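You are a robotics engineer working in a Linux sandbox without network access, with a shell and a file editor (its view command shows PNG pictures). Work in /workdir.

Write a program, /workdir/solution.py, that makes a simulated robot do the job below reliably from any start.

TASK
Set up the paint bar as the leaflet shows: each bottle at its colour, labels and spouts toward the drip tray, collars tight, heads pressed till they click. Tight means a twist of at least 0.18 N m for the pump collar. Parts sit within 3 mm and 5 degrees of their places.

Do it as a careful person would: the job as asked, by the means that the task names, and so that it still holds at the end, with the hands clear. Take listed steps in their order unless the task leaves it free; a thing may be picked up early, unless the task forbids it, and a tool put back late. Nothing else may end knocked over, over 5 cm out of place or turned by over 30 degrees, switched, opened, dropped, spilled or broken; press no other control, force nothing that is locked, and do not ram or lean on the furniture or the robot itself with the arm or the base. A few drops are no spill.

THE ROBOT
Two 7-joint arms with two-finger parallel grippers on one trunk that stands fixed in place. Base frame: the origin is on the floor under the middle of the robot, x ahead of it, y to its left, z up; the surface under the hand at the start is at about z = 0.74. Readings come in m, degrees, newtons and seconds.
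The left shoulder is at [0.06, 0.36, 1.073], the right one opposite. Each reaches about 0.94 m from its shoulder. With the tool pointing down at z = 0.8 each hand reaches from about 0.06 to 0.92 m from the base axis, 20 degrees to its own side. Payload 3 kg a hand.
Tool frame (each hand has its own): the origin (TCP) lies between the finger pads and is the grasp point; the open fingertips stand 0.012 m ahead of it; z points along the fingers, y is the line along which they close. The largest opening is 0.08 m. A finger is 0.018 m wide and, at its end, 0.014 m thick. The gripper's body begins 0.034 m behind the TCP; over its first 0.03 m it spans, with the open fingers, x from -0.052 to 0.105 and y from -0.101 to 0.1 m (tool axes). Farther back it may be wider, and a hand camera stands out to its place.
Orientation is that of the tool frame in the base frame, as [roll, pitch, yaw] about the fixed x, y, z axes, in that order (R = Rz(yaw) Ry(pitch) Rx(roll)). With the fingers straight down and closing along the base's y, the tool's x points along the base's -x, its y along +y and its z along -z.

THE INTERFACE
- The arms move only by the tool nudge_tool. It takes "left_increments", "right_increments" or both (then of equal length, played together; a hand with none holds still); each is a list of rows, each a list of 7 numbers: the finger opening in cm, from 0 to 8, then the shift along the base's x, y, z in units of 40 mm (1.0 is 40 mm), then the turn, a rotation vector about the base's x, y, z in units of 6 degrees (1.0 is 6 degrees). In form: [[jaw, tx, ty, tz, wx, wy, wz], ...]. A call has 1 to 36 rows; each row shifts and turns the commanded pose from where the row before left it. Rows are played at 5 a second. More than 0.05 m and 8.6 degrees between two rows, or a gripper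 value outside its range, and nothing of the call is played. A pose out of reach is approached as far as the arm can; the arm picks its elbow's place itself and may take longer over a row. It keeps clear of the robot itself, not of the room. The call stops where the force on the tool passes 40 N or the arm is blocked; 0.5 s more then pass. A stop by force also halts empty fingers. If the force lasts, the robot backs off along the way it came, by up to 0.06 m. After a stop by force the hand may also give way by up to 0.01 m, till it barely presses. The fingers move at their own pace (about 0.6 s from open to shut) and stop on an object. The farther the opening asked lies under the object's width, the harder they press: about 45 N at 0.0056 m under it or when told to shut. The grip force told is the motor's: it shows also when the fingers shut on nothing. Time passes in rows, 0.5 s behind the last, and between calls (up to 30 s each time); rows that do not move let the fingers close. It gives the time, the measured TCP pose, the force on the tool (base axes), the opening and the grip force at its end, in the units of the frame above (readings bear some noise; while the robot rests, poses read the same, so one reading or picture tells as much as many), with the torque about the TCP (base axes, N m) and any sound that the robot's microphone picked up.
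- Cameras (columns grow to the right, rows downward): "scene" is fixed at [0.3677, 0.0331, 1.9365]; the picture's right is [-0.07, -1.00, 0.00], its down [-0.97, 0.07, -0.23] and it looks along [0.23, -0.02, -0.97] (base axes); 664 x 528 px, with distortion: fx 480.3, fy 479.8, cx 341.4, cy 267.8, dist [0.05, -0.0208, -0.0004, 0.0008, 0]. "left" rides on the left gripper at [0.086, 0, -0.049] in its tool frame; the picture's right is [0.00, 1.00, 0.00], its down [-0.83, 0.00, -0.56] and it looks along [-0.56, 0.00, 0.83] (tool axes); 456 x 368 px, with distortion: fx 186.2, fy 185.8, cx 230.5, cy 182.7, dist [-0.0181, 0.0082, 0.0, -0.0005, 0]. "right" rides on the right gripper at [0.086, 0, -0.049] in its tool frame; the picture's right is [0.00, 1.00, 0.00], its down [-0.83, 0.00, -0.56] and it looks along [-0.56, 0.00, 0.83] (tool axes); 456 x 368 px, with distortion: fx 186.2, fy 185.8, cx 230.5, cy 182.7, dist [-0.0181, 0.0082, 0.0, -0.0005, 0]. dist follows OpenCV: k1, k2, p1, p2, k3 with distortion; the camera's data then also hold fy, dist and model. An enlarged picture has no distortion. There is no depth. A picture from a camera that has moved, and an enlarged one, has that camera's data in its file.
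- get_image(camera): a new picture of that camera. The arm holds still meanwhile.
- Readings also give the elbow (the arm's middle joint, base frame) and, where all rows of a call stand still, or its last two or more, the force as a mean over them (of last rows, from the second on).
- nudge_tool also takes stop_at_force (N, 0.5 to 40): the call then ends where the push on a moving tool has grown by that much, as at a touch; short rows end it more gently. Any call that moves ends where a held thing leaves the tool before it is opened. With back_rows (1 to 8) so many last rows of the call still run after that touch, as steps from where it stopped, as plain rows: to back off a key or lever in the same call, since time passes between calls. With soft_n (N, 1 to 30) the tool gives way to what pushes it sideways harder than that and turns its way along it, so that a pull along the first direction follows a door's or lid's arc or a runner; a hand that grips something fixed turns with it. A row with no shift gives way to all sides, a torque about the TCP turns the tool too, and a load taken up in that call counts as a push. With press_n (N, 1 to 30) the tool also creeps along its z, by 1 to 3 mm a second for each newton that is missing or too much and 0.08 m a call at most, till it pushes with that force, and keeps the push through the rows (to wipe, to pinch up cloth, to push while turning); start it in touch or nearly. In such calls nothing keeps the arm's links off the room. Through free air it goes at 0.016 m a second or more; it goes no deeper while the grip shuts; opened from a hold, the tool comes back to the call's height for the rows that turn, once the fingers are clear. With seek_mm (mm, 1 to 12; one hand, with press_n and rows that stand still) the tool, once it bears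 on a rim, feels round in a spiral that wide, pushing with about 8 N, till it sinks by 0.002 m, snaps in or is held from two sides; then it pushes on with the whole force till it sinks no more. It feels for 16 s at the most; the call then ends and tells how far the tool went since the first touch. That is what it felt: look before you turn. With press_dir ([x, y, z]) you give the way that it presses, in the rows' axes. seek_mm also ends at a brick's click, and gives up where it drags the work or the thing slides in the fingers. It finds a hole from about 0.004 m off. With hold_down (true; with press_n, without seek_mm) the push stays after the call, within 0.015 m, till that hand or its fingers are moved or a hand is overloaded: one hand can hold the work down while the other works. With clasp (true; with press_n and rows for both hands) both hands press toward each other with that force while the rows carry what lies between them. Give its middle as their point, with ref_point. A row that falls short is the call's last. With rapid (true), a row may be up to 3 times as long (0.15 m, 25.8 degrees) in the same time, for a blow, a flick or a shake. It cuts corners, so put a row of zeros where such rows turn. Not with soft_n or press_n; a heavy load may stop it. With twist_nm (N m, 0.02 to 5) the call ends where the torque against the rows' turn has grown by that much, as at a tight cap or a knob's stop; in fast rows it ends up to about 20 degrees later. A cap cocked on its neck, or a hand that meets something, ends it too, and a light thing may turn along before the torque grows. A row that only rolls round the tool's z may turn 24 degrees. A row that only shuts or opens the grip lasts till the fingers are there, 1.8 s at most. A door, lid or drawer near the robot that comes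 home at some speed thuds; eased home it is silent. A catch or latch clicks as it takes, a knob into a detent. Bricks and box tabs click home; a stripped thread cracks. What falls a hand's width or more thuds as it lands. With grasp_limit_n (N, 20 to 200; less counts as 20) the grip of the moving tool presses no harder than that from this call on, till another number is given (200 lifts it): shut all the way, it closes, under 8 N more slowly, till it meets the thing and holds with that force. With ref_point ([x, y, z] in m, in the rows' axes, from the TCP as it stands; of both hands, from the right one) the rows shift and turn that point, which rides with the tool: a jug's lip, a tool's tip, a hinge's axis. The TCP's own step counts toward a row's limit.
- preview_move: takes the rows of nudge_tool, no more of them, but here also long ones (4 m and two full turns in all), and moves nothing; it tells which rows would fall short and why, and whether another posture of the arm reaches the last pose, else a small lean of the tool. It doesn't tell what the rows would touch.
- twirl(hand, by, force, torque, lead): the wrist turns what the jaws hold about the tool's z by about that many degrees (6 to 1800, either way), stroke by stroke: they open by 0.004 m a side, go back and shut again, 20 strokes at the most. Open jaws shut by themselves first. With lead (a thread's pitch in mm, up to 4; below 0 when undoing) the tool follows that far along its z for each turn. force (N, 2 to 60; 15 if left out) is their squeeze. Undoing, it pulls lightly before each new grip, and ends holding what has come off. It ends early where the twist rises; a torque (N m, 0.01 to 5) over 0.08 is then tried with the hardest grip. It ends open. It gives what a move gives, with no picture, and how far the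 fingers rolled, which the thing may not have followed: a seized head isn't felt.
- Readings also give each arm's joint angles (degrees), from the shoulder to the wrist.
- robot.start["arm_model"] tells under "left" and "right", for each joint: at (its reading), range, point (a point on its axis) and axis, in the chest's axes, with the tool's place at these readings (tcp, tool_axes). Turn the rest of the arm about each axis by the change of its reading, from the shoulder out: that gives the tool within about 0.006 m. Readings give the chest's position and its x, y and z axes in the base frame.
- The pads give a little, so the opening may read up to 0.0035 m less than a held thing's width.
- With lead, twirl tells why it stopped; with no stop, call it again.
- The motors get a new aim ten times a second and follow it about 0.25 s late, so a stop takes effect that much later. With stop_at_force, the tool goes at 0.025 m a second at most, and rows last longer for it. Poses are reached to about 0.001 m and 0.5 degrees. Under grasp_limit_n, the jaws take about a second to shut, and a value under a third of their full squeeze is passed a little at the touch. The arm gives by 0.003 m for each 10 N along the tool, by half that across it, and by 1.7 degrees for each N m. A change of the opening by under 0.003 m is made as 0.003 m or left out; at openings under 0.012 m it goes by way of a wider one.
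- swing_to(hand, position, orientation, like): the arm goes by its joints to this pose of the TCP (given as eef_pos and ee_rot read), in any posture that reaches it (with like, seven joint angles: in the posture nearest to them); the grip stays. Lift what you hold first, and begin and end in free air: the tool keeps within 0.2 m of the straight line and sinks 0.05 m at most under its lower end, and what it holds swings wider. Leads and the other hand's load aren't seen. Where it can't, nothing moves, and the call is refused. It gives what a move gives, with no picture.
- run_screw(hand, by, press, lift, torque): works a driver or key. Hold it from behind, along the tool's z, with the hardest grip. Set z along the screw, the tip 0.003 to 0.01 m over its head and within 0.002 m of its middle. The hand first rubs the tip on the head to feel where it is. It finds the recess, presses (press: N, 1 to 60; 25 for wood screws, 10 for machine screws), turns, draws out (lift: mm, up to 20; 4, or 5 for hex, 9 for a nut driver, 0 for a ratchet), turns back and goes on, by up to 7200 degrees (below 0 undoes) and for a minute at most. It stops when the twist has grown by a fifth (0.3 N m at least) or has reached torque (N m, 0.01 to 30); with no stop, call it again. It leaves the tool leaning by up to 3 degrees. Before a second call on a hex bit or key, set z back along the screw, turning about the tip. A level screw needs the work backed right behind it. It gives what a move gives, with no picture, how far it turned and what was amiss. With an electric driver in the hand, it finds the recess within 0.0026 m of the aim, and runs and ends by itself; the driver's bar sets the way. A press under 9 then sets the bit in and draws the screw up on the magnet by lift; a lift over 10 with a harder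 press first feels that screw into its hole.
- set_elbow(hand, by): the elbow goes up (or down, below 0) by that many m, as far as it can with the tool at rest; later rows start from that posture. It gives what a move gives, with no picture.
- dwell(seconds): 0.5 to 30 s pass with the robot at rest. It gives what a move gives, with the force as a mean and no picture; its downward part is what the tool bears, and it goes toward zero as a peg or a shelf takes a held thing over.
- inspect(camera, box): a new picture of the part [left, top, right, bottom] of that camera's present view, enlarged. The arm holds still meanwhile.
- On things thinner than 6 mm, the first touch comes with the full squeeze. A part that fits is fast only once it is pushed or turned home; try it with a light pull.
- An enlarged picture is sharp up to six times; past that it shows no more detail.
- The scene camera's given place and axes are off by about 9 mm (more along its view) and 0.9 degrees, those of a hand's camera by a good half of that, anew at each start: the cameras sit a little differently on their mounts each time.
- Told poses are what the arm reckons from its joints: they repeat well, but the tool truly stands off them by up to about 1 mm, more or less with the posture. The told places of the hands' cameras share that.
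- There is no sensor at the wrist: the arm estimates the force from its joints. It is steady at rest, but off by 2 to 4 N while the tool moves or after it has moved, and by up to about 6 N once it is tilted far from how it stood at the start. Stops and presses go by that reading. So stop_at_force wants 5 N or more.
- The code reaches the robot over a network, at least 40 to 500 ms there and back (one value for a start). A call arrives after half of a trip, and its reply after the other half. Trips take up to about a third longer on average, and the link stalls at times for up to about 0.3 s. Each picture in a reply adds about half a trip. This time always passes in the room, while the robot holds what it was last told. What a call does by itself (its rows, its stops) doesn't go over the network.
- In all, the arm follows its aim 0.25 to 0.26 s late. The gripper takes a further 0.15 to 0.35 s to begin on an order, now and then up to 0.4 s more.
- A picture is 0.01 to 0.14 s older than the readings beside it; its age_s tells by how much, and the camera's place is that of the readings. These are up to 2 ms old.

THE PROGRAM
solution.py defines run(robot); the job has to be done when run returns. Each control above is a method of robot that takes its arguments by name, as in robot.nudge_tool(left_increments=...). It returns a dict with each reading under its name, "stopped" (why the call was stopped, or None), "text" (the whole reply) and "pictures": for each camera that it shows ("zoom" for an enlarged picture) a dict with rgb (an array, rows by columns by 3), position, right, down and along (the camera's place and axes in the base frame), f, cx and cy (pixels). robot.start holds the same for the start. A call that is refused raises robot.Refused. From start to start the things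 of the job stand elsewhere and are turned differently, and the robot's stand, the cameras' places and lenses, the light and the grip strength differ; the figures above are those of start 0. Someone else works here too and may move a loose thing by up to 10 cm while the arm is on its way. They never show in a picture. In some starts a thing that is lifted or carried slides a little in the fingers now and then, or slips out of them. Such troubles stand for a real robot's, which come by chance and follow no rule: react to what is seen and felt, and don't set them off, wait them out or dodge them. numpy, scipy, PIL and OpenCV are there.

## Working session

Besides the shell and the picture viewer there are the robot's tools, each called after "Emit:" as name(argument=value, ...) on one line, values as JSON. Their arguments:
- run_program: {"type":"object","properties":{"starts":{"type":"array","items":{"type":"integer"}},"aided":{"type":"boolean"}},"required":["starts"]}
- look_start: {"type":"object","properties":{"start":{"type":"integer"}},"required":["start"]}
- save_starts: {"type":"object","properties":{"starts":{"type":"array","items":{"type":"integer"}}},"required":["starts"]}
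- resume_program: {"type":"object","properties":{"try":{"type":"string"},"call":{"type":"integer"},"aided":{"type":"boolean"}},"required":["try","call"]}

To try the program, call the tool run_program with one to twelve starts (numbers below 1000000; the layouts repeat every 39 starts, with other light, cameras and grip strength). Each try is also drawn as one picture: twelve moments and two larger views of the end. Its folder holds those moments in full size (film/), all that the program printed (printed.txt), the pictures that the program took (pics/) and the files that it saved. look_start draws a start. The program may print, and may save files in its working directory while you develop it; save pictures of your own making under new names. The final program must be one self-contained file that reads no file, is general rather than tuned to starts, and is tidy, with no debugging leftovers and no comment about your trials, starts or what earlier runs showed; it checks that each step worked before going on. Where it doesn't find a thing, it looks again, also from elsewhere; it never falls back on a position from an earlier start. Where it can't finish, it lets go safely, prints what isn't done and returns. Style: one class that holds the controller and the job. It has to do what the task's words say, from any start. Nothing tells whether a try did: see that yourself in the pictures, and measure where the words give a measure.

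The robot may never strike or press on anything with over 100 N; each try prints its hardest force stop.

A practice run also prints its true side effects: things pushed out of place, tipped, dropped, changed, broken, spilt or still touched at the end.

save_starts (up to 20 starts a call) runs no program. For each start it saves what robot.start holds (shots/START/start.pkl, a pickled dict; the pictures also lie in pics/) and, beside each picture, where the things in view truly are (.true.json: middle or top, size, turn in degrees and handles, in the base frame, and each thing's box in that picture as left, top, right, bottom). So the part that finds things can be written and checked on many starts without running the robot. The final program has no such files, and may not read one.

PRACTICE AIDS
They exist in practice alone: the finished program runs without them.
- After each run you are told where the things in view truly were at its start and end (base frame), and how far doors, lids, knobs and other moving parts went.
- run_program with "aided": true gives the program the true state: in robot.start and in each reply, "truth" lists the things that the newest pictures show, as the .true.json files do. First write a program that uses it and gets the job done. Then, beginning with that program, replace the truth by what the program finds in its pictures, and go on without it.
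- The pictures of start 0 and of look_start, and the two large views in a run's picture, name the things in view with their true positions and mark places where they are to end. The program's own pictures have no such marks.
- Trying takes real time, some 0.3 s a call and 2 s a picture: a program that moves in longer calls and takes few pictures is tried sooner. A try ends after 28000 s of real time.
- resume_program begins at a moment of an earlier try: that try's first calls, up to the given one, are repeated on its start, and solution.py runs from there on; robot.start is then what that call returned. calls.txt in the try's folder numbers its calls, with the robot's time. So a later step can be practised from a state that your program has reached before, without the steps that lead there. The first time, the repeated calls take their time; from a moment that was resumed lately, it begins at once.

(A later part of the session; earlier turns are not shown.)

```bash
cd /workdir && wc -l dev/*.py
```

```text
     8 dev/al.py
    60 dev/base.py
     7 dev/draw.py
     7 dev/e1.py
    42 dev/e2.py
    27 dev/e3.py
    22 dev/e4.py
     6 dev/ed.py
    11 dev/exp_survey.py
    14 dev/fallen.py
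    25 dev/fallentest.py
    12 dev/holds.py
    10 dev/holdtest.py
    33 dev/m_bottle.py
    53 dev/m_parts.py
    18 dev/m_stand.py
    16 dev/m_stand2.py
    96 dev/meas.py
    16 dev/mont.py
    10 dev/moves.py
    22 dev/offplan.py
   476 dev/old_p1.py
   795 dev/old_p2.py
   506 dev/p1_vision.py
  1220 dev/p2_job.py
   116 dev/p3_dev.py
    12 dev/press.py
    52 dev/rl.py
    56 dev/shape.py
     8 dev/sheet.py
     5 dev/st.py
    37 dev/stats.py
     8 dev/sum.py
    31 dev/t_find.py
    29 dev/t_fit.py
    13 dev/tight.py
    23 dev/truth.py
   497 dev/v1_p1.py
  1150 dev/v1_p2.py
   501 dev/v2_p1.py
  1176 dev/v2_p2.py
   506 dev/v3_p1.py
  1189 dev/v3_p2.py
   116 dev/v3_p3.py
  9037 total
```

```bash
cd /workdir && sed -n 1,520p dev/p1_vision.py
```

```text
"""Sets up the paint bar: stand, drip tray, grate, bottles, barrels, collars and pump heads.

Lengths are in mm and angles in degrees; poses are 4 x 4 matrices.  A part's own frame has its
origin in the middle of its foot (a barrel's: under its flange); fronts, labels and spouts
face its -y.
"""
import functools
import itertools
from types import SimpleNamespace

import cv2
import numpy as np
from scipy.linalg import eigh
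from scipy.spatial.transform import Rotation

X, Y, UP = np.eye(3)
TABLE = 740.0
PAINTS = ("yellow", "blue", "green")
POCKETS = (-74.0, 0.0, 74.0)
POCKET_Y, RECESS_Y = 34.2, -35.7
RACK_PLACES = (-70.0, 0.0, 70.0)
GRATE_SLOTS = 9.18 * np.array([-10.5, -8.5, -6.5, -1.5, 1.5, 6.5, 8.5, 10.5])
UNSURE = 0.35


# ---------------------------------------------------------------------------- geometry

def shift(x=0.0, y=0.0, z=0.0):
    pose = np.eye(4)
    pose[:3, 3] = x, y, z
    return pose


def turn(x=0.0, y=0.0, z=0.0):
    """The pose of a rotation vector."""
    pose = np.eye(4)
    pose[:3, :3] = Rotation.from_rotvec([x, y, z], degrees=True).as_matrix()
    return pose


def inverse(pose):
    return np.linalg.inv(pose)


def carry(pose, points):
    return np.asarray(points, float) @ pose[:3, :3].T + pose[:3, 3]


def rotvec(pose):
    return Rotation.from_matrix(pose[:3, :3]).as_rotvec(degrees=True)


def nudged(pose, step):
    """The pose shifted by step[:3] and turned about its own origin by step[3:]."""
    result = turn(*step[3:]) @ pose
    result[:3, 3] = pose[:3, 3] + step[:3]
    return result


def spun(pose, yaw):
    return nudged(pose, (0, 0, 0, 0, 0, yaw))


def difference(pose, origin):
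    """The step that nudges origin into pose."""
    return np.r_[pose[:3, 3] - origin[:3, 3], rotvec(pose @ inverse(origin))]


def wrap(angle):
    return (angle + 180.0) % 360.0 - 180.0


def yaw_of(pose):
    return np.degrees(np.arctan2(pose[1, 0], pose[0, 0]))


def tilt_of(pose):
    return np.degrees(np.arccos(np.clip(pose[2, 2], -1.0, 1.0)))


def unit(vectors):
    return vectors / np.maximum(np.linalg.norm(vectors, axis=-1, keepdims=True), 1e-9)


def box(x0, x1, y0, y1, z0, z1):
    return False, np.array([x0, y0, z0], float), np.array([x1, y1, z1], float)


def drum(radius, z0, z1):
    return True, np.array([-radius, -radius, z0], float), np.array([radius, radius, z1], float)


def corners(solid):
    return np.array(list(itertools.product(*zip(solid[1], solid[2]))))


def hidden(points, eye, solids, skin=0.3):
    """Which points the solids hide from the eye."""
    ray = eye - points
    ray = np.where(np.abs(ray) < 1e-9, 1e-9, ray)
    result = np.zeros(len(points), bool)
    for is_round, low, high in solids:
        first, second = (low + skin - points) / ray, (high - skin - points) / ray
        enter, leave = np.minimum(first, second).max(1), np.maximum(first, second).min(1)
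        if is_round:
            a, b = (ray[:, :2] ** 2).sum(1), (points * ray)[:, :2].sum(1)
            root = b * b - a * ((points[:, :2] ** 2).sum(1) - (high[0] - skin) ** 2)
            half = np.sqrt(np.maximum(root, 0.0))
            enter, leave = np.maximum(enter, (-b - half) / a), np.minimum(leave, (half - b) / a)
        result |= (leave > np.maximum(enter, 0.0)) & (enter < 1.0)
    return result


# ---------------------------------------------------------------------------- the parts' shapes

SOLIDS = {
    "stand": [box(-118, 118, -70, 70, 0, 10), box(-118, 118, -70, -63, 0, 16),
              box(-118, -109, -70, 0, 0, 16), box(109, 118, -70, 0, 0, 16),
              box(-118, 118, -8.5, 9, 0, 16), box(-118, 118, -1.5, 9, 0, 42),
              box(-118, 118, 59.3, 70, 0, 42)]
             + [box(x0, x1, -1.5, 70, 0, 42) for x0, x1 in ((-118, -99), (-49, -25), (25, 49), (99, 118))],
    "tray": [box(-107, 107, -25, 25, 0, 3), box(-106, 106, -26, -23, 1, 16), box(-106, 106, 23, 26, 1, 16),
             box(-108, -105, -24, 24, 1, 16), box(105, 108, -24, 24, 1, 16)],
    "grate": [box(-103, 103, -21, 21, 0, 9), box(-38.8, -35.2, -12, 12, 0, 25), box(35.2, 38.8, -12, 12, 0, 25)],
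    "bottle": [box(-24, 24, -17.5, 17.5, 3, 82), box(-17.5, 17.5, -24, 24, 3, 82), box(-21.5, 21.5, -21.5, 21.5, 0, 86),
               drum(17, 80, 90), drum(13.1, 80, 111.3)],
    "barrel": [drum(2.9, -85, 0), drum(8.5, -23, 0), drum(12.5, 0, 2), drum(7, 0, 20), drum(4, 0, 38),
               drum(2.8, 0, 40)],
    "collar": [drum(17, 0.8, 14.5), drum(15.8, 0, 17)],
    "head": [drum(7.4, 0, 15), drum(13.4, 16, 25), drum(11.5, 14, 27.5), box(-3, 3, -58, 0, 17, 22.5),
             box(-2.8, 2.8, -62, -57, 9.2, 17)],
    "board": [box(-115, 115, -117.5, 117.5, 0, 6), box(-115, 115, 72.5, 112.5, 66, 96),
              box(-115, -105, 72.5, 112.5, 0, 96), box(105, 115, 72.5, 112.5, 0, 96)],
    "leaflet": [box(-210, 210, 0.51 * z - 97, 0.51 * z - 94, z, z + 3) for z in range(0, 270, 12)],
}

# The ways in which a part comes to rest when it falls.
RESTS = {
    "tray": [turn(y=angle) for angle in (4, 10, 17, 26)] + [turn(x=angle) for angle in (0, 20, 45, 90, 180)],
    "grate": [turn(y=angle) for angle in (4, 10, 17, 26)] + [turn(x=angle) for angle in (0, 20, 45, 119, 180)],
    "bottle": [turn(), turn(x=90) @ turn(z=45), turn(x=90)],
    "barrel": [turn(x=83)],
    "collar": [turn(x=angle) for angle in (0, 15, 90, 180)],
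    "head": [turn(x=8), turn(x=172), turn(x=10) @ turn(y=90), turn(x=10) @ turn(y=-90)],
}


def line(start, end, count):
    """Samples of a straight edge: points and directions."""
    start, end = np.array(start, float), np.array(end, float)
    along = np.linspace(0.06, 0.94, count)[:, None]
    return start + (end - start) * along, np.tile(unit(end - start), (count, 1))


def rectangle(x0, x1, y0, y1, z, counts, cut=0.0):
    return ([line((x0 + cut, y, z), (x1 - cut, y, z), counts[0]) for y in (y0, y1)]
            + [line((x, y0 + cut, z), (x, y1 - cut, z), counts[1]) for x in (x0, x1)])


def ring(radius, z, count=40):
    angle = np.arange(count) * 2 * np.pi / count
    cos, sin = np.cos(angle), np.sin(angle)
    return [(np.c_[radius * cos, radius * sin, z + 0 * cos], np.c_[-sin, cos, 0 * cos])]


def rim(radius, z, rounding, eye, count=40):
    """The outline of a drum's rounded upper edge, or with a rounding below 0 of its lower edge."""
    out, directions = ring(1, 0, count)[0]
    centres = (radius - abs(rounding)) * out + (z - rounding) * UP
    normals = unit(np.cross(eye - centres, directions))
    normals *= np.sign(normals[:, 2:] * rounding)
    shown = (normals * out).sum(1) > 0.05
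    return [((centres + abs(rounding) * normals)[shown], directions[shown])]


def flanks(start, end, radius, eye, count, facing=()):
    """The outlines of a rod or cone as seen from the eye; of a rounded edge, the one between its faces."""
    start, end, (first, last) = np.array(start, float), np.array(end, float), np.broadcast_to(radius, 2)
    axis = unit(end - start)
    out = eye - start - axis * ((eye - start) @ axis)
    lean = (first + (last - first) * ((eye - start) @ axis) / ((end - start) @ axis)) / max(np.linalg.norm(out), 1e-6)
    if abs(lean) > 0.8:
        return []
    sides = [lean * unit(out) + side * np.sqrt(1 - lean ** 2) * np.cross(axis, unit(out)) for side in (-1, 1)]
    return [line(start + first * side, end + last * side, count) for side in sides
            if all(side @ face >= 0 for face in facing)]


def outline(kind, eye):
    """The edges of a part that a camera at eye may see, as points and directions."""
    def upright(radius, z0, z1, count):
        return flanks(z0 * UP, z1 * UP, radius, eye, count)

    if kind == "stand":
        edges = rectangle(-117.8, 117.8, -1.5, 69.8, 41.7, (24, 10)) + rectangle(-118, 118, -70, 70, 0, (16, 10))
        edges += [line((-x, y, 15.9), (x, y, 15.9), 24) for x, y in ((117.8, -69.8), (109.2, -62.9))]
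        edges += [line((x, -63, 15.9), (x, -8, 15.9), 8) for x in (-117.8, -109.2, 109.2, 117.8)]
        for x in POCKETS:
            edges += rectangle(x - 25, x + 25, POCKET_Y - 25, POCKET_Y + 25, 41.7, (7, 7))
            edges += rectangle(x - 22.2, x + 22.2, -1.4, 7, 41.7, (7, 3))[1:]
    elif kind == "tray":
        edges, inner, outer, foot = [], (3, 16), (0.2, 15.8), (0.5, 0.9)
        near, far = ([inner, foot], [outer, inner]) if eye[2] > 0 else ([outer], [foot])
        for out, along, reach, half, count in ((X, Y, 108, 20, 14), (Y, X, 26, 102, 30)):
            for side in (out, -out):
                for inset, z in near if eye @ side > reach else far:
                    middle = (reach - inset) * side + z * UP
                    edges.append(line(middle - half * along, middle + half * along, count))
    elif kind == "grate":
        face = 9 if eye[2] > 0 else 0
        edges = rectangle(-103, 103, -21, 21, face, (30, 14))
        for x in GRATE_SLOTS:
            edges += rectangle(x - 2.5, x + 2.5, -16.1, 16.1, face, (1, 2), cut=2.4)
        edges += [line((x, -12, 25), (x, 12, 25), 5) for x in (-38.8, -35.2, 35.2, 38.8)]
    elif kind == "bottle":
        edges = ring(13.1, 111.3, 32) + ring(9.3, 111.3, 32)
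        for out, along in ((X, Y), (Y, -X), (-X, -Y), (-Y, X)):
            corner = 17.5 * (out + along)
            edges += flanks(corner + 8 * UP, corner + 78 * UP, 6.5, eye, 16, (out, along))
            for radius, z, face in ((7.8, 82.5, UP), (2.5, 2.5, -UP)):
                middle = (24 - radius) * out + z * UP
                edges += flanks(middle - 17 * along, middle + 17 * along, radius, eye, 14, (out, face))
    elif kind == "barrel":
        edges = ring(12.45, 2) + ring(2.9, 40, 16) + upright(7, 4, 19, 8) + upright(4, 23, 37, 10)
        edges += upright(8.5, -22, -2, 6) + upright((3.3, 8.5), -38, -23, 4) + upright(2.9, -84, -42, 10)
    elif kind == "collar":
        edges = rim(17.15, 17.5, 2.8, eye) + rim(17.15, 0, -0.8, eye) + upright(17.2, 1, 14, 6)
        edges += ring(7.5, 17, 24) + ring(13.4, 0, 32)
    elif kind == "head":
        nozzle = -59.7 * Y
        edges = rim(13.55, 27.75, 3, eye) + rim(13.55, 13.6, -2, eye) + upright(13.55, 16, 24, 4)
        edges += upright(7.55, 0, 11, 4) + rim(7.55, 0, -0.3, eye, 24) + ring(4.7, 0, 16)
        edges += flanks((0, -16, 21), (0, -52, 19.3), 4, eye, 16) + flanks((0, -58.1, 14), nozzle + 9 * UP, 4, eye, 3)
        edges += [(points + nozzle, directions) for points, directions in rim(4, 9, -0.3, eye - nozzle, 12)]
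    elif kind == "board":
        edges = rectangle(-115, 115, -117.5, 117.5, 6, (24, 24)) + rectangle(-115, 115, 72.5, 112.5, 96, (24, 8))
    else:
        edges = [line((-210, y, z), (210, y, z), 30) for y, z in ((-97, 0), (38, 265))]
        edges += [line((x, -97, 0), (x, 38, 265), 24) for x in (-210, 210)]
    return np.vstack([edge[0] for edge in edges]), np.vstack([edge[1] for edge in edges])


# ---------------------------------------------------------------------------- the parts' colours

# Mean and spread of log brightness, log red/green and log blue/green, relative to the table top.
COLOURS = {
    "table": ((0.0, 0.0, 0.0), (0.30, 0.04, 0.04)),
    "wood": ((-0.6, 0.10, -0.25), (0.22, 0.05, 0.07)),
    "hollow": ((-1.3, 0.10, -0.22), (0.30, 0.06, 0.08)),
    "white": ((0.17, -0.17, 0.035), (0.15, 0.03, 0.03)),
    "steel": ((-0.33, -0.14, 0.02), (0.20, 0.035, 0.03)),
    "slate": ((-0.08, -0.235, 0.08), (0.20, 0.025, 0.025)),
    "black": ((-1.1, -0.14, 0.05), (0.35, 0.07, 0.05)),
    "yellow": ((-0.3, 0.02, -1.15), (0.35, 0.10, 0.38)),
    "blue": ((-0.5, -0.52, 0.53), (0.30, 0.13, 0.17)),
    "green": ((-0.65, -0.55, -0.44), (0.30, 0.14, 0.16)),
}


def patch(x0, x1, y0, y1):
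    return np.array(list(itertools.product(np.arange(x0, x1 + 1, 4.0), np.arange(y0, y1 + 1, 4.0))))


def border(x, y):
    return np.vstack([edge[0][:, :2] for edge in rectangle(-x, x, -y, y, 0, (int(x / 2), int(y / 2)))])


def circles(*radii):
    return np.vstack([ring(radius, 0, 16)[0][0][:, :2] for radius in radii])


def colour_pattern(kind, paint=None):
    """What a part looks like from above: weight, colours, height and points of each feature."""
    pale = ("white", "steel")
    if kind == "stand":
        pockets = np.vstack([patch(x - 16, x + 16, 18, 50) for x in POCKETS])
        strips = np.vstack([patch(x - 18, x + 18, 0, 4) for x in POCKETS])
        walls = np.vstack([patch(x - 4, x + 4, 8, 64) for x in (-108, -37, 37, 108)])
        return [(0.3, ("wood", "black") + pale, 14, patch(-112, 112, -66, -22)), (0.4, ("wood", "hollow"), 42, walls),
                (0.2, ("hollow", "black") + PAINTS, 42, pockets), (0.1, PAINTS, 42, strips),
                (0.8, ("table", "slate"), 20, border(132, 84)), (-0.8, tuple(COLOURS), 20, border(132, 84))]
    if kind == "tray":
        return [(0.6, ("white",), 10, patch(-100, 100, -20, 20)), (0.4, pale, 10, patch(-100, 100, -20, 20)),
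                (-1.0, pale + ("slate",), 10, border(118, 36))]
    if kind == "grate":
        return [(0.5, ("steel", "black"), 9, patch(-96, 96, -12, 12)),
                (0.5, pale + ("black",), 9, patch(-96, 96, -16, 16)),
                (-1.0, pale + ("slate", "black"), 9, border(113, 31))]
    if kind == "bottle":
        return ([(0.3, (paint,), z, circles(8, 17)) for z in (20, 50, 80)]
                + [(0.2, pale + ("black",), 110, circles(10)), (-0.3, (paint,), 50, circles(46))])
    if kind == "collar":
        return [(1.0, ("black",), 13, circles(5, 11)), (-0.5, ("black",), 10, circles(28)),
                (0.5, ("table", "slate"), 10, circles(30)), (-0.5, tuple(COLOURS), 10, circles(30))]
    if kind in ("barrel", "head"):
        return [(0.6, ("white",), 14, circles(2, 7)), (0.4, pale, 14, circles(2, 7)), (-0.8, pale, 14, circles(24))]
    if kind == "board":
        heads = np.vstack([patch(x - 6, x + 6, 6, 18) for x in RACK_PLACES])
        grey = ("slate", "steel")
        return [(0.6, ("slate",), 6, patch(-104, 104, -110, -46)), (0.3, grey, 96, patch(-108, 108, 78, 106)),
                (0.1, ("white",), 46, heads), (-0.6, ("slate",), 6, border(127, 130))]
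    heights = (10, 70, 130, 190)
    return ([(0.25, pale, z, patch(-200, 200, 0.51 * z - 97, 0.51 * z - 96)) for z in heights]
            + [(-0.4, pale, 20, np.vstack([patch(x, x + 40, -90, -84) for x in (-260, 220)])),
               (-0.4, pale, 0, patch(-200, 200, -112, -111))])


# ---------------------------------------------------------------------------- pictures

def gripper_solids(opening):
    """The gripper in the tool's frame."""
    solids = [box(-26, 26, -102, 102, -100, -34), box(70, 108, -17, 17, -82, -43), box(20, 75, -12, 12, -95, -60),
              box(-52, -25, -18, 18, -90, -50), drum(50, -160, -100), drum(80, -300, -160)]
    for thick, z0, z1 in ((14, -9, 12), (20, -22, -9), (27, -34, -22)):
        solids += [box(-10.5, 10.5, opening / 2, opening / 2 + thick, z0, z1),
                   box(-10.5, 10.5, -opening / 2 - thick, -opening / 2, z0, z1)]
    return solids


def project(shot, points):
    """Pixels of points given in the camera's frame."""
    return shot.centre + shot.f * points[..., :2] / np.maximum(points[..., 2:], 1.0)


def sample(image, pixels):
    pixels = np.clip(pixels, -9, 9999).astype(np.float32)
    return cv2.remap(image, pixels[..., 0], pixels[..., 1], cv2.INTER_LINEAR)


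def blot(mask, shot, pose, solids, slack):
    """Clears the mask where it shows the solids; their pose is given in the camera's frame."""
    for _, low, high in solids:
        points = carry(pose, corners((False, low - slack, high + slack)))
        cv2.fillConvexPoly(mask, cv2.convexHull(project(shot, points).astype(np.int32)), 0)


def make_shot(picture, hand, tool, opening, mount, slack):
    """A picture without distortion, in log colours, with the pixels that the gripper leaves free."""
    rgb, f = picture["rgb"], picture["f"]
    free = np.full(rgb.shape[:2], 255, np.uint8)
    if "dist" in picture:
        told = np.array([[f, 0, picture["cx"] - 0.5], [0, picture["fy"], picture["cy"] - 0.5], [0, 0, 1]])
        wanted = np.array([told[0], [0, f, told[1, 2]], told[2]])
        rgb, free = (cv2.undistort(image, told, np.array(picture["dist"]), None, wanted) for image in (rgb, free))
    shot = SimpleNamespace(hand=hand, tool=tool, f=f, centre=np.array([picture["cx"], picture["cy"]]) - 0.5,
                           image=cv2.GaussianBlur(rgb.astype(np.float32), (0, 0), 1.0))
    blot(free, shot, inverse(mount), [box(-26, 26, -102, 102, -50, -34)] + gripper_solids(opening)[6:], slack)
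    shot.free = cv2.erode((free > 250).astype(np.float32), np.ones((7, 7)), borderValue=0)
    return shot


def colour_shares(shot, camera):
    """For each colour, how likely each pixel shows it.  The table top sets the white balance."""
    image = np.log(shot.image + 12.0)
    features = np.dstack([image.mean(2), image[..., 0] - image[..., 1], image[..., 2] - image[..., 1]])
    ground = np.stack(np.meshgrid(np.arange(300, 900, 8.0), np.arange(-520, 520, 8.0), TABLE), -1)[:, :, 0]
    pixels = project(shot, carry(inverse(camera), ground))
    seen = sample(features, pixels)[sample(shot.free, pixels) > 0.99]
    pink = seen[(np.abs(seen[:, 1] - 0.24) < 0.14) & (np.abs(seen[:, 2] + 0.11) < 0.11)]
    features -= np.median(pink, axis=0) if len(pink) > 50 else (4.9, 0.2, -0.11)
    odds = {name: np.exp(-0.5 * (((features - np.float32(mean)) / np.float32(spread)) ** 2).sum(2))
            / np.float32(np.prod(spread) ** 0.5) for name, (mean, spread) in COLOURS.items()}
    total = sum(odds.values()) + 0.02
    return {name: value / total for name, value in odds.items()}


def find_pattern(pattern, shots, cameras, area, yaws, cell=4.0):
    """How well the pattern matches at each place of the area, at its best yaw there."""
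    reach = int(max(np.linalg.norm(feature[3], axis=1).max() for feature in pattern) / cell) + 2
    xs, ys = (np.arange(low - reach * cell, high + reach * cell, cell) for low, high in area)
    grid = np.stack(np.meshgrid(xs, ys, 0.0, indexing="ij"), -1)[:, :, 0]
    layers = []
    for _, colours, z, _ in pattern:
        total, weights = 0.0, 0.05
        for shot, camera in zip(shots, cameras):
            points = grid + (0, 0, TABLE + z)
            steep = (camera[2, 3] - TABLE) / np.linalg.norm(points - camera[:3, 3], axis=2)
            pixels = project(shot, carry(inverse(camera), points))
            weight = sample(shot.free, pixels) * steep ** 4
            total = total + weight * sample(sum(shot.shares[name] for name in colours), pixels)
            weights = weights + weight
        layers.append((total / weights).astype(np.float32))
    best, best_yaw = np.full(grid.shape[:2], -9.0), np.zeros(grid.shape[:2])
    for yaw in yaws:
        score = 0.0
        for (weight, _, _, points), layer in zip(pattern, layers):
            cells = np.rint(points @ turn(z=yaw)[:2, :2].T / cell).astype(int) + reach
            kernel = np.zeros((2 * reach + 1,) * 2, np.float32)
            np.add.at(kernel, tuple(cells.T), weight / len(cells))
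            score = score + cv2.filter2D(layer, -1, kernel)
        best_yaw[score > best] = yaw
        best = np.maximum(best, score)
    inner = np.s_[reach:-reach, reach:-reach]
    return best[inner], grid[inner][..., :2], best_yaw[inner]


def edge_samples(kind, pose, shot, camera, blockers):
    """The part's visible edges in a picture, and how they move there with the part and the camera."""
    eye, axes = camera[:3, 3], camera[:3, :3]
    points, directions = outline(kind, carry(inverse(pose), eye))
    points, directions = carry(pose, points), directions @ pose[:3, :3].T
    local = carry(inverse(camera), points)
    pixels = project(shot, local)
    seen = sample(shot.free, pixels[None])[0] > 0.99
    for place, solids in [(pose, SOLIDS[kind])] + blockers:
        back = inverse(place)
        seen[seen] = ~hidden(carry(back, points[seen]), carry(back, eye), solids)
    points, directions, local, pixels = points[seen], directions[seen], local[seen], pixels[seen]
    flow = np.zeros((len(points), 2, 3))
    flow[:, 0, 0] = flow[:, 1, 1] = 1.0
    flow[:, :, 2] = -local[:, :2] / local[:, 2:]
    flow = flow * (shot.f / local[:, 2, None, None]) @ axes.T
    tangents = unit(np.einsum("nij,nj->ni", flow, directions))
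    normals = np.c_[tangents[:, 1], -tangents[:, 0]]
    pull = np.einsum("ni,nij->nj", normals, flow)
    return SimpleNamespace(pixels=pixels, tangents=tangents, normals=normals, flow=flow, scale=shot.f / local[:, 2],
                           by_part=np.c_[pull, np.radians(np.cross(points - pose[:3, 3], pull))],
                           by_camera=-np.c_[pull @ axes, np.radians(np.cross(local, pull @ axes))])


def ridge_maps(shot, spread):
    """Edge strength from 0 to 1 for eight directions, widened by spread pixels."""
    across, down = np.gradient(shot.image, axis=(1, 0))
    xx, xy, yy = ((a * b).sum(2) for a, b in ((across, across), (across, down), (down, down)))
    power = xx + yy + 1e-6
    size = 2 * int(spread) + 1
    maps = []
    for angle in np.arange(8) * np.pi / 8:
        cos, sin = float(np.cos(angle)), float(np.sin(angle))
        strength = ((xx * cos * cos + 2 * xy * cos * sin + yy * sin * sin) / power) ** 4 * power / (power + 30)
        widened = cv2.dilate(strength, cv2.getStructuringElement(cv2.MORPH_ELLIPSE, (size, size)))
        maps.append(cv2.blur(widened, (size, size)) * shot.free)
    return np.array(maps)


def search_edges(kind, poses, views, radius, plane=(X, Y)):
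    """Of the poses, each shifted in the plane by up to radius, the one whose outline meets most edges."""
    steps = np.linspace(-radius, radius, 21)
    offsets = np.array(list(itertools.product(steps, steps))) @ plane
    maps = [ridge_maps(shot, 1 + 0.04 * radius * shot.f / np.linalg.norm(camera[:3, 3] - poses[0][:3, 3]))
            for shot, camera, _ in views]
    best = (-1.0, poses[0])
    for pose in poses:
        total, count = np.zeros(len(offsets)), 20
        for view, ridges in zip(views, maps):
            edges = edge_samples(kind, pose, *view)
            pixels = np.rint(edges.pixels[:, :, None] + edges.flow @ offsets.T).astype(int)
            direction = np.rint(np.arctan2(edges.normals[:, 1], edges.normals[:, 0]) * 8 / np.pi).astype(int) % 8
            total += ridges[direction[:, None], pixels[:, 1].clip(0, ridges.shape[1] - 1),
                            pixels[:, 0].clip(0, ridges.shape[2] - 1)].sum(0)
            count += len(pixels)
        if total.max() / count > best[0]:
            best = total.max() / count, shift(*offsets[total.argmax()]) @ pose
    return best[1]


def nearest_edges(shot, edges, window):
    """The distance along each normal to the likeliest edge within the window, and whether there is one."""
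    steps = np.arange(-np.ceil(window) - 1, np.ceil(window) + 1.1, 0.5)
    across = edges.pixels[:, None] + steps[None, :, None] * edges.normals[:, None]
    profile = sum(sample(shot.image, across + k * edges.tangents[:, None]) for k in (-1.5, 0, 1.5)) / 3
    slope = np.linalg.norm(profile[:, 2:] - profile[:, :-2], axis=2)
    before, middle, after = slope[:, :-2], slope[:, 1:-1], slope[:, 2:]
    steps = steps[2:-2]
    merit = (np.minimum(middle, 20) * np.exp(-0.5 * (steps / (0.6 * window)) ** 2)
             * ((middle >= after) & (middle > before) & (middle > 3)))
    index = np.arange(len(merit)), merit.argmax(1)
    bend = np.minimum(before[index] - 2 * middle[index] + after[index], -1e-6)
    return steps[index[1]] + 0.25 * (before[index] - after[index]) / bend, merit[index] > 0


def fit_edges(kind, pose, views, spread, windows=(5, 4, 3, 2, 2), mount_spread=None, frame=None):
    """Moves the part, and optionally the camera on its mount, until its outline lies on the edges.

    spread tells how far the pose may be off along and about the frame's axes.
    Returns the pose, the mount's correction, the share of the outline that met an edge, and that
    share in the level direction where it is weakest (UNSURE where no edge tells).
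    """
    change = np.eye(12)
    if frame is not None:
        change[:3, :3] = change[3:6, 3:6] = frame[:3, :3].T
        change[:3, 3:6] = frame[:3, :3].T @ np.radians(np.cross(np.eye(3), frame[:3, 3] - pose[:3, 3]).T)
    firmness = change.T @ np.diag(np.r_[spread, mount_spread or [1e-4] * 6] ** -2.0) @ change
    prior, mount = pose, np.eye(4)
    for window in windows:
        rows, gaps, found, tolerance = [], [], [], []
        for shot, camera, blockers in views:
            edges = edge_samples(kind, pose, shot, camera @ mount, blockers)
            if len(edges.pixels):
                gap, good = nearest_edges(shot, edges, window)
                rows.append(np.c_[edges.by_part, edges.by_camera])
                gaps.append(gap)
                found.append(good)
                tolerance.append(np.maximum(1.2, 0.4 * edges.scale))
        if sum(map(len, gaps)) < 20:
            return SimpleNamespace(pose=prior, mount=np.eye(4), share=0.0, weakest=UNSURE)
        rows, gaps, found, tolerance = map(np.concatenate, (rows, gaps, found, tolerance))
        gone, step = np.r_[difference(pose, prior), difference(mount, np.eye(4))], np.zeros(12)
        for _ in range(5):
            weight = 0.3 * found / (1 + ((gaps - rows @ step) / (0.25 * window)) ** 2)
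            step = np.linalg.solve(rows.T @ (weight[:, None] * rows) + firmness,
                                   rows.T @ (weight * gaps) - firmness @ gone)
        pose, mount = nudged(pose, step[:6]), mount @ nudged(np.eye(4), step[6:])
    met, ways, doubt = found & (np.abs(gaps - rows @ step) < tolerance), unit(rows[:, :3])[:, :2], 6 * np.eye(2)
    weakest = eigh(ways[met].T @ ways[met] + UNSURE * doubt, ways.T @ ways + doubt, eigvals_only=True)[0]
    return SimpleNamespace(pose=pose, mount=mount, share=met.mean(), weakest=weakest)
```

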